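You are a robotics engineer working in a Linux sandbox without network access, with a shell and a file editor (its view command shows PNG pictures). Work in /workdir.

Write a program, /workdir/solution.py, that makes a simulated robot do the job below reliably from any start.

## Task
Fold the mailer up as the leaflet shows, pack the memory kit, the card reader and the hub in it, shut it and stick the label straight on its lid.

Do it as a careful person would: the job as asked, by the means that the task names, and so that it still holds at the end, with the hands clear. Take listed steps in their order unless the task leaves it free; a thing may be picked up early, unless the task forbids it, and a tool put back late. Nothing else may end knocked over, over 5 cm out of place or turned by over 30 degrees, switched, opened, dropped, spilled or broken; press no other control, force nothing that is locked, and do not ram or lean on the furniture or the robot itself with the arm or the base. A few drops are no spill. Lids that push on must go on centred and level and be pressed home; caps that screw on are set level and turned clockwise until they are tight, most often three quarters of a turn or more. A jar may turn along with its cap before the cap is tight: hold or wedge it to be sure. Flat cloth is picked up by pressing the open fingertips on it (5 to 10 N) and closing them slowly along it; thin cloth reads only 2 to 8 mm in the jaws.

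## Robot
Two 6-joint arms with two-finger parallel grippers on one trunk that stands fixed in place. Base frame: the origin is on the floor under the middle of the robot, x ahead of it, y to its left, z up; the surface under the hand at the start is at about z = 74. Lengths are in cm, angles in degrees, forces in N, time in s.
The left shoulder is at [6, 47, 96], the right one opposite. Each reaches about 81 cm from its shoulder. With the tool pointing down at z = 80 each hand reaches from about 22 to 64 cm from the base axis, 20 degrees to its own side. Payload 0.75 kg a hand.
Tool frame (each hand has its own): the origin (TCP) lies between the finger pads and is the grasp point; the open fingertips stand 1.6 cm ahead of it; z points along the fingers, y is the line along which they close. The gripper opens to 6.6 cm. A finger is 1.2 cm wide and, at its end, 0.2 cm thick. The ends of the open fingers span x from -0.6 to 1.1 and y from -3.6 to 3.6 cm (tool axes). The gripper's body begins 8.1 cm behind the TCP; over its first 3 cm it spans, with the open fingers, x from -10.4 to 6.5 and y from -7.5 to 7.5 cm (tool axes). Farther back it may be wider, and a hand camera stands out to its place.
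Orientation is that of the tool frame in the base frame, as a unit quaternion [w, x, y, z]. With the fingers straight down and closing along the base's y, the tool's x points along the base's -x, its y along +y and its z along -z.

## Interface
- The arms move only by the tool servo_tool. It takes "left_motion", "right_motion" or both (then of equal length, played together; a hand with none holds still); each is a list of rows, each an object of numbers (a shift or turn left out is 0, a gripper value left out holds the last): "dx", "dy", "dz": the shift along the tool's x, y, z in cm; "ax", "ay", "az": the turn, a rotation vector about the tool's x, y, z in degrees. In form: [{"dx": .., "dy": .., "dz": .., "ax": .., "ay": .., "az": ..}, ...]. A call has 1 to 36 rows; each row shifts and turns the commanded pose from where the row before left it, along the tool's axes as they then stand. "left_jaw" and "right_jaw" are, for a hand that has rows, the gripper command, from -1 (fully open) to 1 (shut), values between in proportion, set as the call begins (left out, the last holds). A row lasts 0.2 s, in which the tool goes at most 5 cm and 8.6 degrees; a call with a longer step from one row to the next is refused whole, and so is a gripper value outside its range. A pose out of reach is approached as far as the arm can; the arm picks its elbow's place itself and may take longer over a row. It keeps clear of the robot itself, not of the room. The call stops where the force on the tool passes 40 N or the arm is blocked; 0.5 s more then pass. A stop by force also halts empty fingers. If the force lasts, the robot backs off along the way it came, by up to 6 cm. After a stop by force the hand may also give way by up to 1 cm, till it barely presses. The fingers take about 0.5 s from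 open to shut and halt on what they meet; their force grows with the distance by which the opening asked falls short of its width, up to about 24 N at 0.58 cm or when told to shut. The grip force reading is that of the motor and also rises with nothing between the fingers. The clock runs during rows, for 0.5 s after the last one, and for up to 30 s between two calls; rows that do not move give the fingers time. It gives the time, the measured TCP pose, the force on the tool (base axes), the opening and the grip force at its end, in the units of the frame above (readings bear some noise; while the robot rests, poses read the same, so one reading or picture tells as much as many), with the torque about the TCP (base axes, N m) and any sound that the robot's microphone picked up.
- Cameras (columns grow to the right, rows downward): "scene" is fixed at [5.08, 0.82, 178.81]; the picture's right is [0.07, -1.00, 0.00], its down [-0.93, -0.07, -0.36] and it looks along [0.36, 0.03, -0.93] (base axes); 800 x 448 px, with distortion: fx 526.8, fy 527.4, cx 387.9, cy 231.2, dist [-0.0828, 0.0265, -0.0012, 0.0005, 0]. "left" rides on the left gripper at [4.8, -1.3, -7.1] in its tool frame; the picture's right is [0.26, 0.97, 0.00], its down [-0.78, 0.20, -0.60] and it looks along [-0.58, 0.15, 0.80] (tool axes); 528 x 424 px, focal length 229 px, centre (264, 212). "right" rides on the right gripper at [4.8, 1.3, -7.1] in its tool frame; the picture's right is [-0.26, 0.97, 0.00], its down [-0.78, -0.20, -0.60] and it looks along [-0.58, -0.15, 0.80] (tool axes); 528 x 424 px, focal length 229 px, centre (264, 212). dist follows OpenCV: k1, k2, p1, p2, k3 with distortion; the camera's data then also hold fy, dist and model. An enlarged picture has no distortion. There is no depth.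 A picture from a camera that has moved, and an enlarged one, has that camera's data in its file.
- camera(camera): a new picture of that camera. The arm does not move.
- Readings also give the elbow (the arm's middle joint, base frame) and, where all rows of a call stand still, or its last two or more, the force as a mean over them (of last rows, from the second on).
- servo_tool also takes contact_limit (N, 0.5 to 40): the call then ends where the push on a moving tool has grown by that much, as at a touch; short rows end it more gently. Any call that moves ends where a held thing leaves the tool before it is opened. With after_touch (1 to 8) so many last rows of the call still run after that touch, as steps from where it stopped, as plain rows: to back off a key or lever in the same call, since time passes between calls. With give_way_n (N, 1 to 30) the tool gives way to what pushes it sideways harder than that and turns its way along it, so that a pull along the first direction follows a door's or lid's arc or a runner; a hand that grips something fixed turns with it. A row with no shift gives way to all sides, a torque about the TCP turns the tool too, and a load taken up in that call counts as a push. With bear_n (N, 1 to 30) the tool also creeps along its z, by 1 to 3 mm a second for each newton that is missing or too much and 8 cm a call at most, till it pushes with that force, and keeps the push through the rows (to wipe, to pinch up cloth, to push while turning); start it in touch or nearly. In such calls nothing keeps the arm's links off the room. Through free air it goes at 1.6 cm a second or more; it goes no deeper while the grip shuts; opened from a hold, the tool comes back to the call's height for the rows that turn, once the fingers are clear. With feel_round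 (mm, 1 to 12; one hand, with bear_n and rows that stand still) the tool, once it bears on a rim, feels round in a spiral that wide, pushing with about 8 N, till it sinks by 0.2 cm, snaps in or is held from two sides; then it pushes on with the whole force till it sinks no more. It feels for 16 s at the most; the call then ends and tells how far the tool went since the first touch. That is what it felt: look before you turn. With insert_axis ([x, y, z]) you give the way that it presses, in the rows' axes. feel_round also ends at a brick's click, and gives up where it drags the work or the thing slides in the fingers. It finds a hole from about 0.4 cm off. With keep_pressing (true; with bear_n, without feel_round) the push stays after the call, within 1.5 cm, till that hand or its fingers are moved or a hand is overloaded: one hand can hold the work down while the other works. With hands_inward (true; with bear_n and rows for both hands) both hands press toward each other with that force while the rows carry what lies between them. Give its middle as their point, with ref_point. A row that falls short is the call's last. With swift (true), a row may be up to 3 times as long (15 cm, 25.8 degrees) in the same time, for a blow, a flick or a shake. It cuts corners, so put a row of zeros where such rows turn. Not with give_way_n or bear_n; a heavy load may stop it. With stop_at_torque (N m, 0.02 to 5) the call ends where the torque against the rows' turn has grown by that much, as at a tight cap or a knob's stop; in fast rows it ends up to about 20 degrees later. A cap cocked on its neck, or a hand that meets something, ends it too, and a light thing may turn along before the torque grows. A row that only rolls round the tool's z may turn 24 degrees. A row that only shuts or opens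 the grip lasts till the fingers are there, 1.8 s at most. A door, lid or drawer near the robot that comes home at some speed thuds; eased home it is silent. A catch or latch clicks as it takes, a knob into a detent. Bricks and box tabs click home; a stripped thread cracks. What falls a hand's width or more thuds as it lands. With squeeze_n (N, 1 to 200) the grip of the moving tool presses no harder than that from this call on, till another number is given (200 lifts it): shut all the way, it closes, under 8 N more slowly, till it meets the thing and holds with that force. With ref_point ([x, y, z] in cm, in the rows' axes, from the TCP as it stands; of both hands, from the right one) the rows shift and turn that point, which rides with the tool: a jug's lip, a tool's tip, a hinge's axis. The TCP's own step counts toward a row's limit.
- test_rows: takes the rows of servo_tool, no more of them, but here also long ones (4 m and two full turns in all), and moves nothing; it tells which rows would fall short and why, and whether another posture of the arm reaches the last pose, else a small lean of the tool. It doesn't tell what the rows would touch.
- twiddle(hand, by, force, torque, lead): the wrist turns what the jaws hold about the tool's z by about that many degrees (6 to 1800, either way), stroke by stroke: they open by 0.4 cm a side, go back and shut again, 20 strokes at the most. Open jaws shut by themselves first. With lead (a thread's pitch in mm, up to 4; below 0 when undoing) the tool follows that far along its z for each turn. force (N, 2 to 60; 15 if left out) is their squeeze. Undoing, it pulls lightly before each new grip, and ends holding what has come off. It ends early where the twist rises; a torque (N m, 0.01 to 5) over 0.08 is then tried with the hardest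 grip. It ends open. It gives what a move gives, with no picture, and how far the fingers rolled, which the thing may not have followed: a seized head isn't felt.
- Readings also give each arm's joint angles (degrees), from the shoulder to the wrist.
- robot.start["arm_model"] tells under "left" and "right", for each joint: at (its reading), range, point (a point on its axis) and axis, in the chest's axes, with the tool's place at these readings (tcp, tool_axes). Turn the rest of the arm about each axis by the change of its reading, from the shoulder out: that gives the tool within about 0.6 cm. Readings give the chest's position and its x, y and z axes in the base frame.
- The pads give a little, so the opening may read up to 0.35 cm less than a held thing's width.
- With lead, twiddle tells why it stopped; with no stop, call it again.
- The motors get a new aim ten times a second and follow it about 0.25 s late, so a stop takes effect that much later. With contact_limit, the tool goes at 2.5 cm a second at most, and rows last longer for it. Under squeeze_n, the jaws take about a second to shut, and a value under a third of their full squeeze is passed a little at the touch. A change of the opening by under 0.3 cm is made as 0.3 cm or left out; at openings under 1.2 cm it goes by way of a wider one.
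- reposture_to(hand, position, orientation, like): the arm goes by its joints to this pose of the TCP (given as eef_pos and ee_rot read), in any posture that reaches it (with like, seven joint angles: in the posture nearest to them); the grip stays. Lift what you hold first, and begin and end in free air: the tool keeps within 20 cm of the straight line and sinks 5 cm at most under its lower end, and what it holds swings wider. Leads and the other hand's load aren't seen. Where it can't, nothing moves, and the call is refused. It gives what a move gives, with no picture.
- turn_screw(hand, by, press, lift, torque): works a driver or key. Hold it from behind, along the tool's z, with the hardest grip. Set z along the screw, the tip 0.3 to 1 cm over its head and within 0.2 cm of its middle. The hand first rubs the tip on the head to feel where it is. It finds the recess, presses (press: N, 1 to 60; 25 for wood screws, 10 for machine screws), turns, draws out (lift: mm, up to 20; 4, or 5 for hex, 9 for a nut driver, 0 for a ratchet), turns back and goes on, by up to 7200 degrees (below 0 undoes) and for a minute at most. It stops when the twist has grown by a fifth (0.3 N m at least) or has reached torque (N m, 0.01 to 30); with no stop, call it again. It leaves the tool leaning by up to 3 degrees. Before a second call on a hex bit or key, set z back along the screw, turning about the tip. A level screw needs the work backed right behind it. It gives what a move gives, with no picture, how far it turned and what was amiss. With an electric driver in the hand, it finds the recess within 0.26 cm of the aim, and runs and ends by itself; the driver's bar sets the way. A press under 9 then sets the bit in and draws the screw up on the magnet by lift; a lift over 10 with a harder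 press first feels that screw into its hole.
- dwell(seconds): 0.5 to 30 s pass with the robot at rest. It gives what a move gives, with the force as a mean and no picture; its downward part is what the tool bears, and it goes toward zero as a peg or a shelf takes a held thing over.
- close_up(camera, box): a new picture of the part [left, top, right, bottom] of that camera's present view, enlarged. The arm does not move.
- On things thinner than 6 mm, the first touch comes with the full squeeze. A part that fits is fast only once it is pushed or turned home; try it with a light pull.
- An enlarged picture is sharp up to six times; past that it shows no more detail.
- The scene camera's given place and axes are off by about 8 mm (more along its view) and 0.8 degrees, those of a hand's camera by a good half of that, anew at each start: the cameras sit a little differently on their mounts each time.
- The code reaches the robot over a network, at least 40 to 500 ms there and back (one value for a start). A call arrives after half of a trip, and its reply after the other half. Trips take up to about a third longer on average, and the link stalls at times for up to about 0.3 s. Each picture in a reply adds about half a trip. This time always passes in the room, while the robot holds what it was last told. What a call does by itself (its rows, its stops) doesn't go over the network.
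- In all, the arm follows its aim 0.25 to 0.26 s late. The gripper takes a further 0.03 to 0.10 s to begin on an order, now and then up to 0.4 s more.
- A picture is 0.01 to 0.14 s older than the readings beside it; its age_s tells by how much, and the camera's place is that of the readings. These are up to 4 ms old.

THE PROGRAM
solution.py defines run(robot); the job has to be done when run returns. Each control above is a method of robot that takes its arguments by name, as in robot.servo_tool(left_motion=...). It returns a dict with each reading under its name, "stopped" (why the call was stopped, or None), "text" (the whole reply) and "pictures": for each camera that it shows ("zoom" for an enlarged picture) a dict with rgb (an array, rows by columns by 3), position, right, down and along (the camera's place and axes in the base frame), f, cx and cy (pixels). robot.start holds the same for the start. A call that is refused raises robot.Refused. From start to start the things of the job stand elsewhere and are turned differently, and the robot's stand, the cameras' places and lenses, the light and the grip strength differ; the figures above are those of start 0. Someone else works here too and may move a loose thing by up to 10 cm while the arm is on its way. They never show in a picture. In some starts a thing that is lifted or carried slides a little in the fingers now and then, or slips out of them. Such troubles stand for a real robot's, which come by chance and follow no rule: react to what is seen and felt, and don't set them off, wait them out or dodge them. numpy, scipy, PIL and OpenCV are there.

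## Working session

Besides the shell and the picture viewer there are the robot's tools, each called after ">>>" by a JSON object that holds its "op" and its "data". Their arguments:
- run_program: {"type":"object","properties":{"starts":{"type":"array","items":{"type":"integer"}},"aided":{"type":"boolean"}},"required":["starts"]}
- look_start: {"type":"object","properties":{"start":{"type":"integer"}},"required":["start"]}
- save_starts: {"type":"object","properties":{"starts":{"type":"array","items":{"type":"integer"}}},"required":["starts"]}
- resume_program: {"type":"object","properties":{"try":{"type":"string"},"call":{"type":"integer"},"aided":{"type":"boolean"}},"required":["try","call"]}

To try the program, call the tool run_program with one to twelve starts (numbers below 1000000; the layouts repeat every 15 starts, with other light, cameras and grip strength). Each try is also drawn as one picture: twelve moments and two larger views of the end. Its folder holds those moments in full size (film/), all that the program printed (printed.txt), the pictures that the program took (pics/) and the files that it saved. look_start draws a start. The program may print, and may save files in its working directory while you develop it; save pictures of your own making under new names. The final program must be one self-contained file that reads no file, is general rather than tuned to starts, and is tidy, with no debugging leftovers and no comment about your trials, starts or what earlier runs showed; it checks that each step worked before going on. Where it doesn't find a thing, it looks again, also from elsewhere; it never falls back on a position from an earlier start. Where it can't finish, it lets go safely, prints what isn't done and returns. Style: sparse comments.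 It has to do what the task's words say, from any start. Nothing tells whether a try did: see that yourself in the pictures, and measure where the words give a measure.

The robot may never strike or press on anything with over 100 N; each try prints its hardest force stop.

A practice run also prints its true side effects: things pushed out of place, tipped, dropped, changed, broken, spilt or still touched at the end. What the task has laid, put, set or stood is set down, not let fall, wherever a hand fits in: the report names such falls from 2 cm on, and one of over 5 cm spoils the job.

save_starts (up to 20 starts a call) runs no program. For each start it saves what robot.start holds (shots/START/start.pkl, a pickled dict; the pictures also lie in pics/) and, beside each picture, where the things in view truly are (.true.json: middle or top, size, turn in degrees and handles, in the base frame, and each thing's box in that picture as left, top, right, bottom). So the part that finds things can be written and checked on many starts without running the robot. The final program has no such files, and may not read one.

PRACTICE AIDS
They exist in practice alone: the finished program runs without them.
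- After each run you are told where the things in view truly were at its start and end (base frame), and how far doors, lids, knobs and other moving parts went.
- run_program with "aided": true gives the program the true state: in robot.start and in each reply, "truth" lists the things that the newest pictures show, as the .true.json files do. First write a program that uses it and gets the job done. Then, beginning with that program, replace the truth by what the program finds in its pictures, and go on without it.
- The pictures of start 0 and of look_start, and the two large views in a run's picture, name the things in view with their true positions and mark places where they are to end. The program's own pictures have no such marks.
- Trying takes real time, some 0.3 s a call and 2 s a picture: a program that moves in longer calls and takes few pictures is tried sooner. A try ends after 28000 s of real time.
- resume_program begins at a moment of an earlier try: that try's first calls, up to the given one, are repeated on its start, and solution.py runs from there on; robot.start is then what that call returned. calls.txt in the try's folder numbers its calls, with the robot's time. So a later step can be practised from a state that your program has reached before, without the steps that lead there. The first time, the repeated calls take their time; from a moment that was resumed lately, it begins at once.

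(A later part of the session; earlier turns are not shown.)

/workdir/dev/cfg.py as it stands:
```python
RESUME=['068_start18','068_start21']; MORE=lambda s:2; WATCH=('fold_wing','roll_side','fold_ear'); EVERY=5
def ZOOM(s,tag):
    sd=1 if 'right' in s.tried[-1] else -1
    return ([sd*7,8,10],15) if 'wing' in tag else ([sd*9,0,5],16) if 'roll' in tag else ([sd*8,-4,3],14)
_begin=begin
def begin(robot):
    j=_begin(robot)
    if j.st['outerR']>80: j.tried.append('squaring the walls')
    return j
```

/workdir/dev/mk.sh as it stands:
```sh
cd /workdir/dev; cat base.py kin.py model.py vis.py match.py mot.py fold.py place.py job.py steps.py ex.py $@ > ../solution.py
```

```bash
cd /workdir/dev; cat place.py job.py steps.py ex.py
```

```text
PLATFORM=(dict(x=-1,y=0,yaw=0),(20,200),9.3)
PLACES=np.array([(x,y) for x in np.arange(31,42.1) for y in np.arange(-16,20.1)]); TURNS=np.arange(-102,-77,4.)
MOVE_COST=.5
def box_distance(P,box):
    pose,half,top=box; d=np.abs((P[...,:2]-[pose['x'],pose['y']])@Rz(pose['yaw'])[:2,:2])-half
    a,b,c=d[...,0],d[...,1],P[...,2]-top
    return (np.sqrt(np.maximum(a,0)**2+np.maximum(b,0)**2+np.maximum(c,0)**2)+np.minimum(np.maximum(np.maximum(a,b),c),0)).min(-1)
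def placed(P,xy,yaw): return P@Rz(yaw).T+np.c_[xy,np.zeros(len(xy))][:,None]
def card_points(st):
    T=panel_frames(st); frames=[T[n] for n in PANELS]
    return np.array([frames[int(i)][0]@[u,v,.15]+frames[int(i)][1] for i,u,v in MAILER.edges[::2,:3]])
def penalty(margin,yaw): return np.maximum(2.5-margin,0)**2/2+(np.maximum(np.abs(yaw+90)-4,0)/12)**4+np.abs(yaw+90)/200
class Rehearsal(Folder):
    """Goes through a step without the robot, to learn how much room and reach it takes."""
    clicks=property(lambda s:2,lambda s,n:None)
    def __init__(s,st,step,hands):
        s.st=dict(st); s.hands=hands; s.G=np.eye(3); s.held={}; s.tabs=dict(left=0,right=0); s.now={h:viewpoint(h) for h in HANDS}; s.poses={h:[(*s.now[h],OPEN)] for h in HANDS}
        s.arm={h:SimpleNamespace(tip=np.array([.32,0,1.6]),force=np.zeros(3),width=OPEN) for h in HANDS}; s.card=card_points(st)
        for _ in range(3):
            step.rehearsed(s,*hands)
            if step.move!=step.rehearsed or step.done(s): break
        P=np.vstack([hand_parts(h,w)@R.T+p for h in HANDS for p,R,w in s.poses[h][::2]]); P=P[(P[:,2]<12.5)&(np.hypot(P[:,0]/1.4,P[:,1])>8)]
        s.swept=P[np.unique(np.round(P/.8),axis=0,return_index=True)[1]]
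    def at(s,h,real=False): return s.now[h][0]+s.now[h][1]@s.arm[h].tip,s.now[h][1]
    def play(s,paths,forces,jaw=None,free=False,**kw):
        for h,v in paths.items():
            a=s.arm[h]; a.width=(jaw or {}).get(h,a.width); s.poses[h]+=[(p-R@a.tip,R,a.width) for p,R in v]; s.now[h]=s.poses[h][-1][:2]
    def feel(s,h,p,R): s.land(**{h:(np.r_[p[:2],0],R)})
    def pinch(s,h): return True
    def bear_down(s,h,arc,angle,goal):
        s.path([goal],**{h:arc}); return goal
    def observe(s,*kinds,**expected):
        s.take_views(kinds); s.st.update(expected)
    def hand_view(s,h): return None
    def pack(s,h,o):
        s.item_path(h,o); s.land(**{h:((0,0,.7),outward(h))})
    def margin(s,job,xy,yaw):
        """The least clearance or spare reach, in cm, with the mailer at each of the places xy."""
        out=[job.card_margin(s.card,xy,yaw)+.8]
        if len(s.swept):
            P=placed(s.swept,xy,yaw); out+=[box_distance(P,PLATFORM)+.7]+[box_distance(P,b) for b in job.obstacles()]
        for h,poses in s.poses.items():
            tcp=placed(np.array([q[0] for q in poses[::2]]),xy,yaw)+[0,0,TABLE]; along=np.array([q[1][:,2] for q in poses[::2]])@Rz(yaw).T
            out.append(job.arm[h].model.spare(tcp,along).min(-1)+.5)
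        return np.min(out,0)
BASE=dict(x=0,y=0,yaw=0)
LABEL_HEIGHT=7.5
BY={'left':HANDS,'right':HANDS[::-1]}
def shown(fit,share=.5): return fit['hits']>30 and fit['share']>share
def nearest_turn(yaw,to): return to+(yaw-to+90)%180-90
class Job(Folder):
    def __init__(s,robot):
        super().__init__(robot); s.tray=s.label=None; s.packed=[]; s.labelled=False; s.tried=[]; s.finished=set()
    def clear_view(s):
        s.tip(left=0,right=0); s.frame(dict(x=34,y=4,yaw=-90))
        s.mv(free=True,jaw=dict(left=OPEN,right=OPEN),**{h:((SIDE[h]*30,-3,27),outward(h,15,0,45)) for h in HANDS}); s.frame()
    def find_blank(s):
        for _ in range(3):
            s.clear_view(); scene=s.scene_view(sd=(.8,.8)); st=MAILER.search([scene],dict(x=37,y=3,yaw=-90),22,60)
            st,fit=MAILER.fit([scene],st,dict(x=5,y=5,yaw=10),(10,6,4,3))
            if shown(fit,.3): return st
        raise Stuck('the mailer is not to be seen')
    def calibrate(s):
        """Both hands look at the flat blank from all round; that gives its place and the errors of their joints and cameras."""
        st=s.find_blank(); centre=np.array([st['x'],st['y'],TABLE])+Rz(st['yaw'])@[0,7,0]; before=s.scene_view(centre,48,(.8,.8))
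        s.frame(dict(x=35,y=st['y']*.6,yaw=-90)); views={h:[] for h in HANDS}; fingers={}
        for u,v,z,lean,tv,roll in((16,-2,20,5,0,0),(15,-4,14,10,-15,60),(14,-2,11,30,-15,95),(13,4,10.5,30,0,10),(15,9,13,25,10,-45),(17,9,16,5,-5,-70),(17,2,10.5,-5,0,-15),(16,-2,14,20,-10,35)):
            s.mv(free=True,**{h:((SIDE[h]*u,v,z),outward(h,lean,tv,roll)) for h in HANDS})
            for h in HANDS: views[h].append(s.hand_view(h))
        after=s.scene_view(centre,48,(.8,.8))
        for v in(before,after): _,fit=MAILER.fit([v],st,{},(12,8,5,3))
        if not shown(fit,.2) or np.abs(before.project(centre)-after.project(centre)).max()>4: return False
        for h,a in s.arm.items():
            grey=np.percentile([v.im[...,1] for v in views[h]],75,axis=0).astype(np.float32)
            a.fix[6:12],fingers[h]=fit_mount(views[h][0],grey,a.eye,a.width)
        x=np.r_[st['x'],st['y'],st['yaw'],s.arm['left'].fix,s.arm['right'].fix]; x0=np.r_[x[:3],np.zeros(30)]
        sd=np.r_[3,3,3,np.tile(np.r_[.7,.7,.7,3,3,3,MOUNT_SD,.3,.3,.3],2)]
        def residual(x):
            out=[(x-x0)/sd]+[2*fingers[h](x[9+15*k:15+15*k]) for k,h in enumerate(HANDS)]; G=Rz(x[2])
            for k,v,p,px,n,noise in edges:
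                c,R,_=s.arm[HANDS[k]].camera(v.q,x[3+15*k:18+15*k]); out.append(((v.pixel((p@G.T+[x[0],x[1],TABLE]-c)@R)-px)*n).sum(1)/noise/2)
            return np.concatenate(out)
        for wide in(True,False,False):
            edges=[]
            for k,h in enumerate(HANDS):
                for v in views[h]:
                    v.pos0,v.R0,v.pivot=s.arm[h].camera(v.q); v.fix[:]=0; v.sd=np.repeat((4,2) if wide else (1,.5),3)
                    _,fit=MAILER.fit([v],st,{},(40,30,24,16,10,6,4,3) if wide else (16,10,6,4,3))
                    if shown(fit,.35) and fit['rms']<1.3: edges.append((k,v,*fit['found'][0][1:]))
            x=least_squares(residual,x,loss='soft_l1',x_scale=sd,max_nfev=15).x; st=dict(zip(('x','y','yaw'),x))
            for k,h in enumerate(HANDS): s.arm[h].fix=x[3+15*k:18+15*k].copy()
        if min(sum(e[0]==k for e in edges) for k in(0,1))<5: return False
        for a in s.arm.values(): a.chain=a.corrected(a.fix)
        MAILER.fit([before],st,{},(30,20,12,8,5,3)); s.scene_fix=before.fix; s.st.update(st); s.frame()
        return True
    def overlook(s,h,spots):
        s.tip(**{h:0}); s.frame(BASE); views=[]
        for x,y in spots:
            s.mv(free=True,jaw={h:OPEN},**{h:((x,y,26),ori(180,12))}); views.append(s.hand_view(h,(.5,.2)))
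        s.frame(); return views
    def locate(s,slab,views,z,xs,ys):
        pose,score=slab.locate(views,z,xs,ys)
        pose,fit=slab.fit(views,pose,dict(x=1,y=1,yaw=5),(10,6,4,3))
        return pose if score>.3 else None
    def find_item(s,name):
        for spots in([(32,38),(46,44)],[(32,56),(32,22),(44,26)],[(34,6),(50,56)]):
            pose=s.locate(ITEMS[name],s.overlook('left',spots),TABLE+.3,(20,70),(-10,68))
            if pose: return pose
        raise Stuck(f'the {name} is not to be seen')
    def find_label(s):
        for spot in((30,-32),(38,-40),(36,-22)):
            views=s.overlook('right',[spot]); views.append(s.scene_view(sd=(.3,.2)))
            pose=s.locate(LABEL,views,TABLE+LABEL_HEIGHT,(24,58),(-52,-14))
            if pose: return {**pose,'yaw':nearest_turn(pose['yaw'],-90)}
        raise Stuck('the label is not to be seen')
    def survey(s):
        views=s.overlook('left',[(32,38),(46,44)]); s.items={n:s.locate(slab,views,TABLE+.4,(22,68),(10,68)) for n,slab in ITEMS.items()}
        s.items={n:pose or s.find_item(n) for n,pose in s.items.items()}; s.label=s.find_label()
        x,y=np.median([(p['x'],p['y']) for p in s.items.values()],axis=0)
        s.tray=TRAY.fit(views,dict(x=x,y=y,z=TABLE,yaw=s.items['card reader']['yaw']),dict(x=1,y=1,yaw=3),(16,10,6,4))[0]
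        s.park()
    def obstacles(s):
        x,y=Rz(s.label['yaw'])[:2,1]*4.2
        return [(s.tray,TRAY.half,2),({**s.label,'x':s.label['x']+x,'y':s.label['y']+y},(6,5.9),LABEL_HEIGHT)]
    def card_margin(s,card,xy,yaw): return np.min([box_distance(placed(card,xy,yaw),b) for b in s.obstacles()],0)
    def observe(s,*kinds,**expected):
        views=s.take_views(kinds); views.append(s.scene_view(s.c+s.G@[0,5,3],44))
        s.st=s.estimate(views,expected); s.frame()
    def estimate(s,views,expected): return match_folds(views,s.st,expected)
    def drag(s,route):
        """Slides the flat blank under two fingertips."""
        half=Rz((route[-1]['yaw']-s.st['yaw'])/2); spot={h:half@[SIDE[h]*11.5,0,.3] for h in HANDS}; s.tip(left=0,right=0)
        def touch(st,z=0): return {h:(Rz(st['yaw'])@spot[h]+[st['x'],st['y'],z],Rz(-90)@outward(h,30,4)) for h in HANDS}
        s.frame(BASE); s.mv(free=True,jaw=dict(left=0,right=0),**touch(s.st,8)); s.land(**touch(s.st)); s.press(left=(0,0,-7),right=(0,0,-7))
        for goal in route:
            d={h:touch(goal)[h][0]-s.at(h)[0] for h in HANDS}
            s.mv(step=.8,force={h:3*d[h]/max(np.linalg.norm(d[h]),1)+[0,0,-7] for h in HANDS},**touch(goal))
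        s.press(left=(0,0,0),right=(0,0,0)); s.mv(step=1.5,**touch(route[-1],3))
    def carry(s,route):
        """Slides the mailer by its front wall."""
        h,o=BY['left' if s.st['y']+route[-1]['y']>0 else 'right']; R=outward(h,15); p=on_panel(s.st,'front',SIDE[h]*3.5,-10.3); s.tip(**{h:0})
        s.mv(free=True,jaw={h:4.5},**{h:(p+[0,-1,9],R)}); s.land(**{h:(p,R)})
        if s.pinch(h):
            p=on_panel(dict(front=87),'front',SIDE[h]*3.5,-10.3)
            for goal in route: s.frame(goal); s.mv(step=1,**{h:(p,R),o:viewpoint(o)})
        s.grip(**{h:3.5}); s.mv(free=True,**{h:(p+[0,0,8],R)})
    def route(s,goal):
        """The straight way to the goal, or one with a corner where that keeps the mailer off the tray and the feeder."""
        card=card_points(s.st); a,b=(np.array([p['x'],p['y']]) for p in(s.st,goal)); vias=np.vstack([(a+b)/2,PLACES]); yaws=[s.st['yaw'],(s.st['yaw']+goal['yaw'])/2,goal['yaw']]
        clear=np.min([s.card_margin(card,p+(vias-p)*t,yaw+(yaws[1]-yaw)*t) for p,yaw in((a,yaws[0]),(b,yaws[2])) for t in(.33,.67,1)],0)
        x,y=vias[np.argmax(np.minimum(clear,.5)-.05*(np.linalg.norm(vias-a,axis=1)+np.linalg.norm(vias-b,axis=1)))]
        return [dict(x=x,y=y,yaw=yaws[1]),goal]
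    def plan(s):
        """For each step and place of the mailer, what it costs to do that step there and the later ones after it."""
        st=dict.fromkeys(HINGES,0.); later=np.zeros((len(TURNS),len(PLACES))); s.ways={}; s.costs={}
        for step in STEPS: s.ways[step.name]=[Rehearsal(st,step,hands) for hands in step.hands]; st=s.ways[step.name][0].st
        for step in reversed(STEPS):
            cost=later+[penalty(np.max([w.margin(s,PLACES,yaw) for w in s.ways[step.name]],0),yaw) for yaw in TURNS]
            s.costs[step.name]=cost,later; later=np.minimum(cost,cost.min()+MOVE_COST)
    def position(s,step):
        """Moves the mailer if the step needs that, and tells which hand is to work and which to hold."""
        cost,later=s.costs[step.name]
        for attempt in range(4):
            xy=np.array([[s.st['x'],s.st['y']]]); yaw=s.st['yaw']; far=np.linalg.norm(PLACES-xy,axis=1); turn=np.abs(TURNS-yaw)
            margin,hands=max((w.margin(s,xy,yaw)[0],w.hands) for w in s.ways[step.name])
            if attempt==3 or penalty(margin,yaw)+later[turn.argmin(),far.argmin()]<cost.min()+MOVE_COST*(1+attempt**2): return hands
            i,j=np.unravel_index(np.argmin(cost+.005*far),cost.shape); goal=dict(x=PLACES[j,0],y=PLACES[j,1],yaw=TURNS[i])
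            s.park(); standing=s.st['front']>50
            (s.carry if standing else s.drag)(s.route(goal))
            s.st.update(goal); s.frame(); s.observe('side',**dict(front=86) if standing else {})
    def sight_item(s,name,h):
        """Brings the open hand over the item, looking at it on the way down; returns the hand's orientation."""
        slab=ITEMS[name]; R=ori(0)
        for _ in range(4):
            pose={**s.items[name],'yaw':nearest_turn(s.items[name]['yaw'],150)}
            for back,height in((6,14),(2,5.5)):
                s.frame(pose); s.mv(free=True,jaw={h:OPEN},**{h:((back,0,height),R)}); view=s.hand_view(h,(.1,.05))
                pose,fit=slab.fit([view],pose,dict(x=1.5,y=1.5,yaw=6,z=.15),(20,12,8,5,3))
                if not shown(fit,.45): break
            else:
                s.items[name]=pose; s.frame(pose); return R
            s.items[name]=s.find_item(name)
        raise Stuck(f'the {name} does not stay in sight')
    def pick(s,name,h):
        s.tip(**{h:0}); R=s.sight_item(name,h); p=np.array([0,0,s.items[name]['z']-TABLE+.4]); width=2*ITEMS[name].half[1]
        s.mv(step=1,free=True,**{h:(p+[0,0,2],R)}); s.mv(step=.4,**{h:(p,R)})
        if s.lag(h)[2]<.6: s.mv(rows=8,jaw={h:0},kw=dict(squeeze_n=10),**{h:(p,R)})
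        s.carrying=-.7<s.arm[h].width-width<.3
        if not s.carrying: s.grip(**{h:OPEN})
        s.mv(step=1,**{h:(p+[0,0,4],R)}); return s.holds(name,h)
    def holds(s,name,h):
        s.carrying=s.carrying and s.arm[h].width>2*ITEMS[name].half[1]-1; return s.carrying
    def in_hand(s,name,h):
        """Where the middle of the held item's foot lies from the fingertips; small differences from the grasp are noise."""
        p,R=s.at(h,True); c=s.c+s.G@p; x=s.G@R[:,0]; pose=dict(x=c[0],y=c[1],z=c[2]-.4,yaw=np.degrees(np.arctan2(x[1],x[0])))
        pose,fit=ITEMS[name].fit([s.hand_view(h,(.1,.05))],pose,dict(x=1,y=1,z=.2,yaw=2,pitch=4),(20,12,8,5,3))
        slid=s.G.T@([pose[k] for k in'xyz']-c)+[0,0,.4]
        return slid*shown(fit,.3)*ramp(np.abs(slid),.4,1.2)-[0,0,.4]
    def set_down(s,h,p,R):
        s.mv(step=.4,**{h:(p+[0,0,.4],R)})
        for z in(0,-.3,-.6,-.9):
            s.mv(step=.15,force={h:(0,0,-2)},**{h:(p+[0,0,z],R)})
            if s.lag(h)[2]>.15: break
        p=s.at(h,True)[0]; s.mv(force={h:(0,0,0)},**{h:(p,R)}); s.carrying=False
        s.mv(rows=5,jaw={h:min(s.arm[h].width+1.2,OPEN)},kw=dict(squeeze_n=200),**{h:(p,R)}); s.mv(step=1,**{h:((*p[:2],9),R)})
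    def pack(s,h,o,name):
        spot=np.array([0,.2,.3+1.6*len(s.packed)]); R=outward(h); s.park()
        if s.pick(name,h):
            s.frame(); s.mv(step=2,**{h:((SIDE[h]*22,-4,6),R)})
            if s.holds(name,h): s.item_path(h,o)
            if s.holds(name,h):
                p=spot-s.in_hand(name,h); s.mv(step=1.5,**{h:[((*p[:2],9),R),(p+[0,0,1],R)]})
                if s.holds(name,h): s.set_down(h,p,R)
        s.carrying=False; s.frame(); p=s.at(h)[0]
        s.mv(free=True,kw=dict(squeeze_n=200),**{h:[((*p[:2],11),None),((min(p[0],-2),-3,13),R)]})
        if s.look_in_box(name,h,spot[2]): s.packed.append(name)
        s.observe('side')
    def look_in_box(s,name,h,z):
        s.mv(free=True,jaw={h:OPEN},**{h:((-2,-1,13),outward(h,-5))}); x,y=s.c[:2]
        pose=s.locate(ITEMS[name],[s.hand_view(h)],TABLE+z,(x-4,x+4),(y-5,y+5))
        if pose: s.items[name]=pose
        return pose
    def pick_label(s,h):
        s.label=s.find_label(); s.frame(s.label); s.tip(**{h:0}); R=LABEL_TOOL; p=LABEL_GRIP+[0,0,LABEL_HEIGHT]; back=R[:,2]*[1,1,0]
        s.mv(free=True,jaw={h:2.6},**{h:[((0,-3,20),across(h,20)),(p-back*3+[0,0,8],R),(p-back*4.5+[0,-1,0],R)]})
        s.mv(step=.5,**{h:(p,R)}); s.grip(**{h:1.3}); s.grip(**{h:0}); s.carrying=True
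        s.mv(step=.4,**{h:[(p+[0,v,z],R) for v,z in((0,1),(.5,3),(1,5),(1,8))]}); s.frame()
    def sight_label(s,views,height,pitch):
        """The label's place over the lid and its turn from straight, if it shows there."""
        c=s.c+s.G@(LABEL_SPOT+[0,0,height]); guess=dict(x=c[0],y=c[1],z=c[2],yaw=s.st['yaw'],pitch=pitch)
        pose,fit=LABEL.fit(views,guess,dict(x=1,y=1,z=.5,yaw=6,pitch=8,roll=5),(30,20,12,8,5,3))
        if shown(fit,.4): return s.G.T@([pose[k] for k in'xyz']-s.c),pose['yaw']-s.st['yaw']
    def stick_label(s,h,o):
        s.pick_label(h); p=LABEL_SPOT+LABEL_GRIP; R=LABEL_TOOL
        s.mv(free=True,step=2,**{h:(p+[0,0,5.5],R),o:((-2,0,17),outward(o,15))})
        seen=s.sight_label([s.hand_view(o)],4.8,-25)
        if seen:
            centre,turn=seen; centre[2]=p[2]; s.lay_label(h,o,LABEL_SPOT+Rz(-turn)@(p-centre),Rz(-turn)@R)
        s.carrying=False; s.park(); s.observe('side'); s.labelled=bool(s.sight_label(s.take_views(['front','side']),0,0))
    def work(s):
        if not any(s.calibrate() for _ in range(3)): raise Stuck('the hands do not see the mailer well enough')
        s.survey(); s.plan(); s.observe('side')
        s.carry_on()
    def undone(s):
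        """The steps still to do, with those that have come undone."""
        s.finished={k.name for k in STEPS if (k.kept if k.name in s.finished else k.done)(s) and k.name in s.tried}
        return [k for k in STEPS if k.name not in s.finished]
    def carry_on(s):
        while todo:=s.undone():
            step=todo[0]; s.tried.append(step.name)
            if s.tried.count(step.name)>step.tries: raise Stuck(f'{step.name} did not work')
            step.move(s,*s.position(step))
        s.park()
class Step:
    """A move, the hands that may make it, and tests of whether it has worked and whether that still holds later on."""
    def __init__(s,name,move,hands,done,kept=None,tries=5,rehearsed=None):
        s.name=name; s.move=move; s.hands=hands; s.done=done; s.kept=kept or done; s.tries=tries; s.rehearsed=rehearsed or move
def beyond(**limits): return lambda job:any(job.st[k]>v for k,v in limits.items())
def ear_step(h,wall):
    ear='ear'+letter(wall)+letter(h)
    return Step(f'folding the {h} {wall} ear in',partial(Folder.fold_ear,wall=wall),[BY[h]],beyond(**{ear:70}),beyond(**{ear:50,'outer'+letter(h):22}),6)
def side_step(h):
    up=beyond(**{'outer'+letter(h):78})
    return Step(f'locking the {h} side wall',Folder.side_wall,[BY[h]],lambda job:up(job) and job.tabs[h]>1,up,9)
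def wing_step(h):
    wing='wing'+letter(h)
    return Step(f'folding the {h} wing',Folder.fold_wing,[BY[h]],beyond(**{wing:78}),beyond(**{wing:60,'lid':30}))
def pack_step(name):
    return Step(f'packing the {name}',partial(Job.pack,name=name),[BY['left']],lambda job:name in job.packed,tries=6,rehearsed=Rehearsal.pack)
STEPS=[Step('raising the front wall',Folder.front_wall,[BY['left']],beyond(front=76),beyond(front=35),8),
       Step('raising the back wall',Folder.back_wall,list(BY.values()),beyond(back=70),beyond(back=35),8),
       *[ear_step(h,wall) for h in HANDS for wall in('front','back')],
       Step('squaring the walls',Folder.square_walls,[BY['right']],lambda job:True,lambda job:job.st['outerL']>78 or min(job.st['front'],job.st['back'])>80,12),
       side_step('left'),side_step('right'),wing_step('right'),wing_step('left'),
       Step('folding the flap',Folder.fold_flap,[BY['left']],beyond(flap=50),beyond(flap=30,lid=30)),
       *map(pack_step,ITEMS),
       Step('shutting the lid',Folder.shut,[BY['left']],beyond(lid=84),beyond(lid=78)),
       Step('sticking the label on',Job.stick_label,[BY['right']],lambda job:job.labelled,tries=3,rehearsed=Folder.lay_label)]
import glob,sys,traceback
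ORACLE=False; RESUME=None; UNTIL=None; WATCH=(); MORE=None; EVERY=6; ZOOM=None
_lf=open('log.txt','w'); _df=open('data.pkl','wb')
def log(*a): print(*a,file=_lf); _lf.flush()
def dump(*a): pickle.dump(a,_df); _df.flush()
SHORT={'front wall':'front','back wall':'back','lid':'lid','tuck flap':'flap'}
for _s,_n in(('left','L'),('right','R')):
    SHORT.update({_s+' outer wall':'outer'+_n,_s+' wall top':'top'+_n,_s+' inner wall':'inner'+_n,_s+' front ear':'earF'+_n,_s+' back ear':'earB'+_n,_s+' lid wing':'wing'+_n})
def caller(skip=('play','mv','path','press','grip','land','f','hand_view','scene_view','fit','take_views','unhold')):
    f=sys._getframe(1)
    while f.f_code.co_name in skip or f.f_code.co_name[0]=='<': f=f.f_back
    return f.f_code.co_name
class Proxy:
    def __init__(s,robot): s.robot=robot; s.start=robot.start; s.n=0; s.truth=[]; s.Refused=robot.Refused; s.ang=dict.fromkeys(HINGES,0.); s.seen=set(); s.things={}
    def __getattr__(s,name):
        def f(**k):
            r=getattr(s.robot,name)(**k); s.n+=1
            if r.get('pictures'):
                s.truth=r.get('truth') or []; new={SHORT[t['name'][7:]]:t['now'] for t in s.truth if 'now' in t and t['name'][7:] in SHORT}; s.ang.update(new); s.seen|=set(new)
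                s.things.update({t['name']:t for t in s.truth if 'now' not in t}); s.seen|={t['name'] for t in s.truth}
            if name=='servo_tool' or 'heard' in r['text']:
                extra=[re.sub(r'\(the readings are from.*','',l) for l in r['text'].split('\n') if not re.match(r'(time|left_|right_|chest|left joints|right joints|truth|stops so far)',l)]
                if extra: log('  !!',s.n,caller(),' '.join(extra)[:170])
            return r
        return f
def fmt(d): return ' '.join('%s=%.*f'%(k,1 if k in('x','y','z','yaw') else 0,v) for k,v in d.items())
def brief(t): return t and (*t['centre'],t['yaw'],t['tilt'])
_fit=Shape.fit
def _slab_fit(s,views,st,*a):
    out=_fit(s,views,st,*a); name={id(v):k for k,v in{**ITEMS,'label':LABEL,'order tray':TRAY}.items()}[id(s)]
    log('   fit',caller(('_slab_fit',)),name,fmt(out[0]),'%d %.2f'%(out[1]['hits'],out[1]['share']),'true',brief(JOB.robot.things.get(name)))
    dump('slab',name,caller(('_slab_fit',)),[v.n for v in views],st,JOB.robot.things.get(name)); return out
Slab.fit=_slab_fit
class Dev(Job):
    last={}
    def keep(s,v):
        v.n=s.robot.n; dump('view',v.n,caller(('keep','hand_view','scene_view')),{**v.pic,'rgb':cv2.imencode('.png',v.pic['rgb'])[1]},v.pos0,v.R0,v.pivot,v.fix.copy(),v.sd,getattr(v,'q',None)); return v
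    def hand_view(s,h,*a,**k): v=Job.hand_view(s,h,*a,**k); v.hand=h; v.pic['cam']=h; return s.keep(v)
    def scene_view(s,*a,**k): return s.keep(Job.scene_view(s,*a,**k))
    def observe(s,*kinds,**expected): s.robot.seen=set(); s.why=caller(('observe',)); Job.observe(s,*kinds,**expected)
    def estimate(s,views,expected):
        P=s.robot; st=Job.estimate(s,views,expected); m=P.things.get('mailer')
        if not m: log(' ',s.why,fmt({k:v for k,v in st.items() if k in expected or k not in HINGES})); dump('obs',s.why,[v.n for v in views],dict(s.st),expected,None,None); return st
        for n in expected:
            c=s.c+s.G@on_panel(st,n,*np.mean(PANELS[n][3],0))
            if n not in P.seen and n[:3]!='top': Job.scene_view(s,c,9)
            for h in HANDS:
                if n not in P.seen and n[:3]!='top' and h not in s.held:
                    v=[v for v in views if getattr(v,'hand',0)==h][-1]; x,y=v.project(c)
                    if 0<x<528 and 0<y<424: x=int(np.clip(x,45,483)); y=int(np.clip(y,36,388)); P.close_up(camera=h,box=[x-45,y-36,x+45,y+36])
        if 'mailer' not in P.seen: Job.scene_view(s,s.c,14)
        m=P.things['mailer']; true={**P.ang,'x':m['centre'][0],'y':m['centre'][1],'yaw':m['yaw']}
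        dump('obs',s.why,[v.n for v in views],dict(s.st),expected,true,set(P.seen))
        log(' ',s.why,'t%d'%s.r['time'],brief(m),'d(%.1f %.1f %.1f)'%tuple(st[k]-true[k] for k in('x','y','yaw')),
            *[('%s=%.0f%s'%(k,true[k],'(%.0f)'%st[k] if abs(st[k]-true[k])>3 else '') if k in P.seen else '%s=(%.0f)'%(k,st[k])) for k in HINGES if k in expected or abs(true[k]-s.last.get(k,0))>3 or k in P.seen and abs(st[k]-true[k])>8 or abs(st[k]-s.st[k])>10])
        s.last=true
        if ORACLE:
            st.update({k:true[k] for k in HINGES if k in P.seen})
            if max(abs(st['x']-true['x']),abs(st['y']-true['y']),abs(st['yaw']-true['yaw'])/4)>.6: st.update({k:true[k] for k in('x','y','yaw')})
        return st
    def calibrate(s):
        ok=Job.calibrate(s); log('calibrate',ok,fmt({k:s.st[k] for k in('x','y','yaw')}),brief(s.robot.things.get('mailer')),s.scene_fix); dump('cal',{h:a.fix for h,a in s.arm.items()}); return ok
    def bear_down(s,*a): r=Job.bear_down(s,*a); log('   bear %.0f'%r); return r
    def seat(s,h,*a,**k): log('   seat',h,'other width %.2f'%s.arm[BY[h][1]].width,'lag',s.lag(BY[h][1])); return Job.seat(s,h,*a,**k)
    def grip(s,**j):
        r=Job.grip(s,**j)
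        for h,w in j.items():
            if w==0: log('   grip',caller(('grip','pinch')),'%.2f'%s.arm[h].width,s.lag(h).round(1))
        return r
    def feel(s,h,p,R):
        z=s.arm[h].fix[14]; Job.feel(s,h,p,R); log('   feel %s %.2f'%(h,z-s.arm[h].fix[14]))
    def route(s,goal): r=Job.route(s,goal); log('   move',fmt(r[0]),'>',fmt(goal)); return r
    def position(s,step):
        i=STEPS.index(step)
        if UNTIL is not None and i>=UNTIL: raise Stuck('until')
        s.count=getattr(s,'count',0)+1
        if MORE and s.count>s.first+(MORE(s) if callable(MORE) else MORE): raise Stuck('more')
        s.save('%d'%s.count); log('== %d [%d] %s call %d t%d'%(s.count,i,step.name,s.robot.n,s.r['time']))
        return Job.position(s,step)
    def save(s,tag):
        d={k:v for k,v in s.__dict__.items() if k not in('robot','arm','r','ways','costs')}; d['tried']=s.tried[:-1]
        arms={h:{k:(v.__dict__ if isinstance(v,Chain) else v) for k,v in a.__dict__.items()} for h,a in s.arm.items()}
        dump('state',tag,d,arms,{k:getattr(s.robot,k) for k in('n','ang','things')},{k:v for k,v in s.r.items() if k!='pictures'},0)
    def peek(s,tag,h=None,size=30):
        s.robot.seen=set(); P=s.robot; c,size=ZOOM(s,tag) if ZOOM else ([0,2,4],size); Job.hand_view(s,h) if h else Job.scene_view(s,s.c+s.G@c,size)
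        log('    .',tag,brief(P.things.get('mailer')),*['%s=%.0f'%(k,P.ang[k]) for k in HINGES if abs(P.ang[k]-s.last.get(k,0))>2],'|',*[h[0]+str(s.at(h,True)[0].round(1))+str(s.lag(h).round(1)) for h in HANDS]); s.last=dict(P.ang)
    def path(s,A,jaw=None,**fn):
        who=caller(('path',))
        if who not in WATCH: return Job.path(s,A,jaw,**fn)
        for part in np.array_split(A,max(1,len(A)//EVERY)):
            stop=Job.path(s,part,jaw,**fn); s.peek('%s %.0f'%(who,part[-1]))
            if stop: return stop
def records(path):
    f=open(path,'rb')
    while True:
        try: yield pickle.load(f)
        except EOFError: return
def begin(robot):
    global JOB
    robot=Proxy(robot)
    if not RESUME: JOB=Dev(robot); return JOB
    S=robot.start; far=lambda x:abs(x[5]['time']-S['time'])/20+sum(np.abs(np.subtract(x[5][h+'_joint angles'],S[h+'_joint angles'])).sum() for h in HANDS)
    x=min(({0:n,**dict(enumerate(x[1:],1))} for n in RESUME for x in records(glob.glob('/workdir/runs/%s*/data.pkl'%n)[0]) if x[0]=='state'),key=far); log('resume',x[0],x[1],'%.1f'%far(x))
    _,_,d,arms,p,r,i=x.values()
    JOB=j=Dev.__new__(Dev); j.__dict__=d; robot.__dict__.update(p); j.robot=robot; j.r=r; j.arm={}; j.count=j.first=d.get('count',1)-1
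    for h,a in arms.items():
        j.arm[h]=A=Arm.__new__(Arm); A.__dict__=a
        for k in('model','chain'): c=Chain.__new__(Chain); c.__dict__=a[k]; a[k]=c
    return j
def run(robot):
    j=begin(robot)
    try:
        if RESUME: j.plan(); j.carry_on()
        else: j.work()
        log('DONE t%d'%j.r['time'])
    except Stuck as e: log('STUCK',e)
    except Exception: log('ERROR',traceback.format_exc())
```

```bash
cd /workdir/dev; sh mk.sh cfg.py; cat q.sh l.sh dry.py tvis.py data.py v4.py v5.py; ls ../runs | tail -20
```

```text
# q.sh run regex [width]: compact log
for d in $(ls -d /workdir/runs/$1*); do echo "## $(basename $d)"; grep -E "${2:-.}" $d/log.txt | sed -E 's/, 74\.[12]//; s/, 0\) /) /; s/; the commanded pose.*//; s/ stopped in row [0-9]+//; s/\.0\)/)/' | cut -c1-${3:-170}; done
# l.sh N [regex] [width]: logs of the last N runs
for d in $(ls -d /workdir/runs/* | sort | tail -${1:-1}); do echo "## $(basename $d)"; grep -E "${2:-.}" $d/log.txt | cut -c1-${3:-220}; done
# dry run of the whole job: perfect tracking through the real IK; reports reach and clearances
exec(open('/workdir/dev/load.py').read())
from scipy.spatial import cKDTree
ST=pickle.load(open('/workdir/shots/3/start.pkl','rb'))
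pose=lambda t:dict(x=t['centre'][0],y=t['centre'][1],z=t['centre'][2]-t.get('size',[0,0,0])[2]/2,yaw=t['yaw'])
GRID={n:[(u,v) for u in np.arange(-23,23,.7) for v in np.arange(-12,29,.7) if cv2.pointPolygonTest(np.float32(PANELS[n][3]),(u,v),False)>=0] for n in PANELS}
class Dry(Job):
    clicks=property(lambda s:2,lambda s,n:None)
    def play(s,paths,forces,jaw=None,free=False,**kw):
        f=sys._getframe()
        while f.f_code.co_filename=='mot' or f.f_code.co_name in('play','feel'): f=f.f_back
        o=s.out.setdefault('%s:%d'%(f.f_code.co_name,f.f_lineno),{}); s.rows+=len(next(iter(paths.values())))+3.5
        def note(k,v): o[k]=min(o.get(k,99),v)
        for h,w in (jaw or {}).items(): s.arm[h].width=w
        for i in range(len(next(iter(paths.values())))):
            for h,v in paths.items():
                a=s.arm[h]; p,R=v[i]; q0=a.aim; t=(s.c+s.G@(p-R@a.tip),s.G@R); a.step(t,forces[h][i]); a.q=a.aim.copy()
                e=np.linalg.norm(a.pose()[0]-t[0])
                if e>.1: note('short'+h[0],-e)
                m=np.minimum(a.aim-a.chain.range[:,0],a.chain.range[:,1]-a.aim); note(f'lim{h[0]}{m.argmin()}',m.min()-3)
                if np.abs(a.aim-q0).max()>25: note('jump'+h[0],-np.abs(a.aim-q0).max())
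            if i%2: continue
            W={}
            for h,a in s.arm.items():
                p,R=a.pose(); W[h]=hand_parts(h,a.width)[::2]@R.T+p-[0,0,TABLE]
                if h in paths:
                    note('plat'+h[0],box_distance(W[h],PLATFORM))
                    if s.tray and 'label' not in f.f_code.co_name: note('feed'+h[0],box_distance(W[h],s.obstacles()[1])+.5)
            T=panel_frames(s.st); C=np.vstack([np.array([(u,v,.15) for u,v in GRID[n]])@T[n][0].T+T[n][1] for n in GRID])@Rz(s.st['yaw']).T+[s.st['x'],s.st['y'],0]
            for h in paths:
                p,R=s.arm[h].pose(); Q=hand_parts(h,s.arm[h].width); note('card'+h[0],cKDTree(C).query(Q[Q[:,2]<-5]@R.T+p-[0,0,TABLE])[0].min())
            note('hands',cKDTree(W['left']).query(W['right'])[0].min())
    def hand_view(s,*a,**k): pass
    scene_view=hand_view
    def feel(s,h,p,R): s.land(**{h:(np.r_[p[:2],0],R)})
    def pinch(s,h): s.grip(**{h:0}); return True
    def bear_down(s,h,arc,angle,goal): s.path([goal],**{h:arc}); return goal
    def estimate(s,views,expected): return {**s.st,**expected}
    def locate(s,slab,*a): return pose(s.L['label']) if slab is LABEL else pose(s.L[[n for n in ITEMS if ITEMS[n] is slab][0]])
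    def holds(s,name,h): return True
    def calibrate(s): s.clear_view(); return True
    def route(s,goal): s.moves+=' (%d,%d,%d)'%tuple(goal.values()); return super().route(goal)
Slab.fit=lambda s,views,st,*a:(pose(j.L['order tray']) if s is TRAY else st,dict(hits=99,share=1))
for k in map(int,sys.argv[1:]):
    j=Dry(SimpleNamespace(start=ST)); j.L=LAY[k]; j.out={}; j.rows=0; j.moves=''; m=pose(LAY[k]['mailer']); m.pop('z'); j.st.update(m); j.work()
    print(k,'%ds'%(j.rows*.2),j.moves,'\n   ','; '.join(k+' '+' '.join('%s %.1f'%(n,v) for n,v in o.items() if v<1.2) for k,o in j.out.items() if min(o.values())<1.2))
exec(open('/workdir/dev/data.py').read())
TOL=dict(front=2.5,back=3,lid=4,flap=8,outer=4,top=99,inner=6,ear=10,wing=8)
for name in sys.argv[1:]:
    r=Run(name); st=None; t=time.time(); print('##',r.name)
    for i,o in enumerate(r.obs):
        if not o.true: continue
        before=dict(o.st) if st is None else {**st,**{k:o.st[k] for k in('x','y','yaw')}}
        st=match_folds(r.views(o),before,o.exp); T=o.true
        if i==0: d0={k:st[k]-T[k] for k in('x','y','yaw')}
        bad=['%s %.0f/%.0f'%(k,st[k],T[k]) for k in HINGES if k in o.seen and abs(st[k]-T[k])>TOL[k.rstrip('FBLR')] and not(k[:3]=='inn' and T['outer'+k[-1]]>80)]
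        bad+=['%s %.1f'%(k,st[k]-T[k]-d0[k]) for k,tol in(('x',.25),('y',.25),('yaw',1.2)) if abs(st[k]-T[k]-d0[k])>tol]
        bad+=['(%s %.0f)'%(k,st[k]) for k in HINGES if k not in o.seen and abs(st[k]-{**before,**o.exp}[k])>15]
        if bad: print(i,o.why,*bad)
    print('%.1fs each'%((time.time()-t)/len(r.obs)))
exec(open('/workdir/dev/load.py').read())
import os,json
ST=pickle.load(open('/workdir/shots/3/start.pkl','rb')); CH={h:Chain(ST['arm_model'][h],np.array(ST['chest position'])) for h in HANDS}
def records(path):
    f=open(path,'rb')
    while True:
        try: yield pickle.load(f)
        except EOFError: return
class Run:
    def __init__(s,name):
        s.dir=glob.glob('/workdir/runs/%s*'%name)[0]; s.name=s.dir.split('/')[-1]; R=list(records(s.dir+'/data.pkl')); s.raw={r[1]:r for r in R if r[0]=='view'}
        s.obs=[SimpleNamespace(why=r[1],views=r[2],st=r[3],exp=r[4],true=r[5],seen=r[6]) for r in R if r[0]=='obs']; s.slabs=[r for r in R if r[0]=='slab']; s.all=R
        S=pickle.load(open('/workdir/shots/%d/start.pkl'%(int(s.name.split('start')[1])%15),'rb'))['pictures']
        s.gain={}
        for c in('scene','left','right'):
            d=json.load(open(s.dir+'/pics/000_%s.json'%c)) if os.path.exists(s.dir+'/pics/000_%s.json'%c) else None
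            s.gain[c]=white_balance({**d,'rgb':cv2.imread(s.dir+'/pics/000_%s.png'%c)[...,::-1]} if d else S[c])
    def view(s,n):
        _,_,why,pic,pos0,R0,pivot,fix,sd,q=s.raw[n]; cam='scene' if q is None else s.cam(n); v=View({**pic,'rgb':cv2.imdecode(pic['rgb'],1)},s.gain[cam]); v.cam=cam; v.pos0,v.R0,v.pivot,v.fix,v.sd,v.q,v.n=pos0,R0,pivot,fix.copy(),sd,q,n; return v
    def cam(s,n):
        r=s.raw[n]
        if 'cam' in r[3]: return r[3]['cam']
        return min(HANDS,key=lambda h:np.linalg.norm(CH[h].fk(r[9])[0]-r[4]))
    def views(s,o): return [s.view(n) for n in o.views]
def draw(v,st,sc=1,shape=None,im=None):
    im=cv2.resize(v.pic['rgb'],None,fx=sc,fy=sc) if im is None else im; i,p,px,n,_=(shape or MAILER).outline(v,st)
    for q in px: cv2.circle(im,tuple(np.int32(((q+.5)*sc-.5)*8)),6,(255,0,255),-1,cv2.LINE_AA,3)
    return im
def wire(v,st,im=None):
    im=v.pic['rgb'].copy() if im is None else im
    for A,R,t in zip(MAILER.parts,*MAILER.frames(st)): cv2.polylines(im,[np.int32(v.project(np.c_[A,np.full(len(A),.15)]@R.T+t)*8)],True,(255,0,255),1,cv2.LINE_AA,3)
    return im
def show(ims,cols,sc=1,h=424):
    ims=[cv2.resize(i,None,fx=h/i.shape[0],fy=h/i.shape[0],interpolation=cv2.INTER_AREA) for i in ims]; w=min(i.shape[1] for i in ims)
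    ims=[i[:,(i.shape[1]-w)//2:][:,:w] for i in ims]; ims+=[ims[0]*0]*(-len(ims)%cols)
    cv2.imwrite('/tmp/a.png',cv2.resize(np.vstack([np.hstack(ims[i:i+cols]) for i in range(0,len(ims),cols)]),None,fx=sc,fy=sc,interpolation=cv2.INTER_AREA)[...,::-1])
exec(open('/workdir/dev/data.py').read())
ims=[]; cols=int(sys.argv[1])
for spec in sys.argv[2:]:
    name,i,*k=spec.split(':'); r=Run(name)
    o=r.obs[int(i)] if i.lstrip('-').isdigit() else [o for o in r.obs if o.why==i.split('#')[0]][int(i.split('#')[1])]
    V=r.views(o); ims+=[V[int(j)].pic['rgb'] for j in (k[0].split(',') if k else range(len(V)))]
show(ims,cols,.8)
exec(open('/workdir/dev/data.py').read())
rows=[]
for name in ('068_start15','068_start16','068_start17','068_start18','068_start19','068_start21','068_start23','067_start7'):
    r=Run(name)
    for i,o in enumerate(r.obs[:-1]):
        if i%2 or not o.true: continue
        st=dict(r.obs[i+1].st); T=o.true
        if abs(st['x']-T['x'])>.8 or abs(st['y']-T['y'])>.8: continue
        st.update({k:T[k] for k in HINGES if k in o.seen})
        for v in r.views(o):
            k=Sketch(v); frames=MAILER.frames(st); near=np.zeros(k.card.size,np.float32); part=np.zeros(k.card.size,int)
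            for j,(R,t) in enumerate(zip(*frames)):
                at,z=k.layer(j,R,t); f=z>near[at]; near[at[f]]=z[f]; part[at[f]]=j+1
            card=k.card.ravel()>.9; sh=k.shade.ravel()
            if card.sum()<100: continue
            top=np.percentile(sh[card],90); lev=np.log(v.level)
            for j,n in enumerate(PANELS):
                m=(part==j+1)&card
                if m.sum()>40 and (n in o.seen or n=='floor'):
                    R,t=frames[0][j],frames[1][j]; nz=R[2,2]*np.sign((k.eye[0]-t)@R[:,2]); rows.append((nz,np.median(sh[m])-top,np.median(sh[m])-lev,v.cam=='scene',n[:3]=='ear',int(name.split('start')[1])))
A=np.array(rows,float)
for lo,hi in((-1,-.4),(-.4,-.15),(-.15,.15),(.15,.4),(.4,.7),(.7,.9),(.9,1.01)):
    for e in(0,1):
        m=(A[:,0]>lo)&(A[:,0]<=hi)&(A[:,4]==e)
        if m.sum(): print(lo,hi,'ear' if e else '   ',m.sum(),np.percentile(A[m,1],[5,50,85,97]),np.percentile(A[m,2],[5,50,85,97]))
067_start5
067_start7
067_start8
068_start15
068_start16
068_start17
068_start18
068_start19
068_start20
068_start21
068_start23
069_start21
070_start18
071_start18
072_start21
073_start18
074_start18
075_start21
076_start18
077_start18
```

>>> {"op": "resume_program", "data": {"try": "068_start18", "call": 318, "aided": true}}

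```text
start 18: the program ran to its end; ended at 637 s after 95 calls; force stops 0; side effects: none; picture: runs/078_start18/film.png
truly, at the start (base frame, cm): mailer middle [35.4, 11.3, 74.1], turned -87.0 degrees; memory kit middle [45.4, 42.0, 75.2], turned 82.0 degrees; mailer inside top [35.8, 11.3, 74.3], turned -87.0 degrees; card reader middle [52.9, 40.9, 75.2], turned 82.0 degrees; hub middle [60.5, 39.9, 75.2], turned 82.0 degrees; label middle [32.9, -32.3, 81.5], turned -95.0 degrees; mailer right front ear middle [27.4, -0.4, 74.1], turned to -0.0 degrees (shut 90.0, open 0.0); mailer right outer wall middle [35.9, -1.3, 74.1], turned to -0.0 degrees (shut 90.0, open 0.0); mailer front wall middle [26.7, 10.9, 74.1], turned to 0.0 degrees (shut 90.0, open 0.0); mailer right wall top middle [36.1, -4.8, 74.1], turned to 0.0 degrees (shut 90.0, open 0.0); mailer right inner wall middle [36.2, -8.4, 74.1], turned to 0.0 degrees (shut 90.0, open 0.0); mailer right back ear middle [44.4, 0.3, 74.1], turned to 0.0 degrees (shut 90.0, open 0.0); mailer back wall middle [44.0, 11.7, 74.1], turned to -0.0 degrees (shut 90.0, open 0.0); mailer left inner wall middle [34.5, 31.0, 74.1], turned to 0.0 degrees (shut 90.0, open 0.0); mailer left front ear middle [26.3, 22.3, 74.1], turned to -0.0 degrees (shut 90.0, open 0.0); mailer left wall top middle [34.6, 27.5, 74.1], turned to 0.0 degrees (shut 90.0, open 0.0)
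truly, at the end (base frame, cm): mailer middle [36.7, 1.2, 74.1], turned -90.0 degrees; memory kit middle [45.4, 42.0, 75.2], turned 82.0 degrees; mailer inside top [37.1, 1.2, 74.3], turned -90.0 degrees; card reader middle [52.9, 40.9, 75.2], turned 82.0 degrees; label middle [32.9, -32.3, 81.5], turned -95.0 degrees; mailer left wall top middle [36.7, 10.2, 80.7], turned to 79.9 degrees (shut 90.0, open 0.0); mailer right lid wing middle [45.3, -9.4, 84.9], turned to 0.2 degrees (shut 90.0, open 0.0); mailer left lid wing middle [45.3, 11.8, 84.9], turned to -0.1 degrees (shut 90.0, open 0.0); mailer right front ear middle [33.6, -8.2, 77.3], turned to 80.3 degrees (shut 90.0, open 0.0); mailer left outer wall middle [36.7, 10.6, 77.4], turned to 89.6 degrees (shut 90.0, open 0.0); mailer left front ear middle [33.6, 10.2, 77.3], turned to 89.5 degrees (shut 90.0, open 0.0); mailer left inner wall middle [36.7, 9.9, 77.6], turned to 99.3 degrees (shut 90.0, open 0.0); mailer right back ear middle [39.8, -7.8, 77.3], turned to 88.6 degrees (shut 90.0, open 0.0); mailer left back ear middle [39.7, 10.2, 77.3], turned to 89.5 degrees (shut 90.0, open 0.0); mailer right wall top middle [36.8, -15.0, 74.2], turned to 1.0 degrees (shut 90.0, open 0.0); mailer right inner wall middle [36.8, -18.5, 74.3], turned to 0.2 degrees (shut 90.0, open 0.0)
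truly, parts that move: mailer right front ear turns from 90 (shut) to 0 (open) degrees: -0 at the start, -0 to 92.4 on the way, 80.3 at the end; mailer right outer wall turns from 90 (shut) to 0 (open) degrees: -0 at the start, -0 to 0.7 on the way, 0.5 at the end; mailer front wall turns from 90 (shut) to 0 (open) degrees: 0 at the start, 0 to 91.7 on the way, 87.9 at the end; mailer right wall top turns from 90 (shut) to 0 (open) degrees: 0 at the start, 0 to 1 on the way, 1 at the end; mailer right inner wall turns from 90 (shut) to 0 (open) degrees: 0 at the start, 0 to 0.2 on the way, 0.2 at the end; mailer right back ear turns from 90 (shut) to 0 (open) degrees: 0 at the start, 0 to 91.5 on the way, 88.6 at the end; mailer back wall turns from 90 (shut) to 0 (open) degrees: -0 at the start, -0 to 92.5 on the way, 89.7 at the end; mailer left inner wall turns from 90 (shut) to 0 (open) degrees: 0 at the start, 0 to 100.6 on the way, 99.3 at the end
```

```bash
cd /workdir/dev; sh q.sh 078 . 260
```

```text
## 078_start18
resume 068_start18 12 1.0
== 12 [6] squaring the walls call 318 t496
   grip square_walls 0.39 [-0.1 -0.1  0. ]
   grip square_walls 0.43 [-0.1 -0.1 -0.1]
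  square_walls t557 (36.7, 1.3, -90) d(0.0 0.2 0.4) front=84 back=90 outerL=32
== 13 [7] locking the left side wall call 349 t557
    . roll_side 73 (36.7, 1.3, -90) earFR=81 outerL=47 topL=4 innerL=24 | l[-15.4   0.1   8.3][0.1 0.1 0.2] r[ 4.2 -0.6  0.4][-0.1 -0.   0.1]
    . roll_side 91 (36.7, 1.3, -90) outerL=63 | l[-12.7   0.2   8.5][0.1 0.2 0.3] r[ 4.2 -0.6  0.4][-0.1 -0.   0.1]
    . roll_side 105 (36.7, 1.3, -90) outerL=75 | l[-10.9   0.1   8.8][0.  0.1 0.1] r[ 4.2 -0.6  0.4][-0.1 -0.   0.1]
    . roll_side 120 (36.7, 1.3, -90) outerL=88 | l[-9.  -0.1  8.9][ 0.1 -0.1  0. ] r[ 4.2 -0.6  0.4][-0.1 -0.   0.1]
    . roll_side 135 (36.7, 1.3, -90) outerL=90 topL=13 innerL=36 | l[-7.9 -0.   8.5][ 0.3 -0.  -0. ] r[ 4.2 -0.6  0.4][-0.1 -0.   0.1]
    . roll_side 149 (36.7, 1.3, -90) topL=25 innerL=41 | l[-7.5 -0.   8. ][ 0.5 -0.  -0.1] r[ 4.2 -0.6  0.4][-0.1 -0.   0.1]
    . roll_side 164 (36.7, 1.3, -90) topL=45 | l[-7.4 -0.5  7.3][ 0.3 -0.5 -0.4] r[ 4.2 -0.6  0.4][-0.1 -0.   0.1]
  !! 374 roll_side (left hand): the held thing left the tool
    . roll_side 181 (36.7, 1.3, -90) topL=59 | l[-7.4 -0.6  6.9][ 0.1 -0.6 -0.4] r[ 4.2 -0.6  0.4][-0.1  0.   0.1]
    . roll_side 200 (36.7, 1.3, -90) topL=80 innerL=39 | l[-7.3 -0.5  6.3][ 0.  -0.5 -0.3] r[ 4.2 -0.6  0.4][-0.1 -0.   0.1]
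    . roll_side 220 (36.7, 1.3, -90) topL=91 innerL=42 | l[-7.2 -0.3  5.7][-0.  -0.3 -0.1] r[ 4.2 -0.6  0.4][-0.1 -0.   0.1]
    . roll_side 235 (36.7, 1.3, -90) innerL=48 | l[-7.2 -0.1  5.2][ 0.  -0.1  0.2] r[ 4.2 -0.6  0.4][-0.1 -0.   0.1]
    . roll_side 244 (36.7, 1.3, -90) innerL=56 | l[-7.1  0.1  4.6][0.1 0.1 0.4] r[ 4.2 -0.6  0.4][-0.1 -0.   0.1]
    . roll_side 252 (36.7, 1.3, -90) innerL=63 | l[-7.1  0.4  3.5][0.1 0.4 0.6] r[ 4.2 -0.6  0.4][-0.1 -0.   0.1]
    . roll_side 261 (36.7, 1.3, -90) innerL=68 earFL=90 | l[-7.5  0.5  3.4][0.2 0.5 1. ] r[ 4.3 -0.6  0.4][-0.  -0.   0.1]
    . roll_side 270 (36.7, 1.3, -90) topL=88 innerL=77 | l[-8.   0.4  3.4][0.4 0.4 1.4] r[ 4.3 -0.6  0.4][-0.  -0.   0.1]
   grip roll_side 1.72 [0.4 0.4 1.4]
  !! 393 roll_side heard: click, click
  roll_side t632 (36.7, 1.2, -90) d(0.2 0.2 0.5) front=(88) back=(90) outerL=90 topL=80(88) innerL=99(92) earFL=90 earBL=90
STUCK more
```

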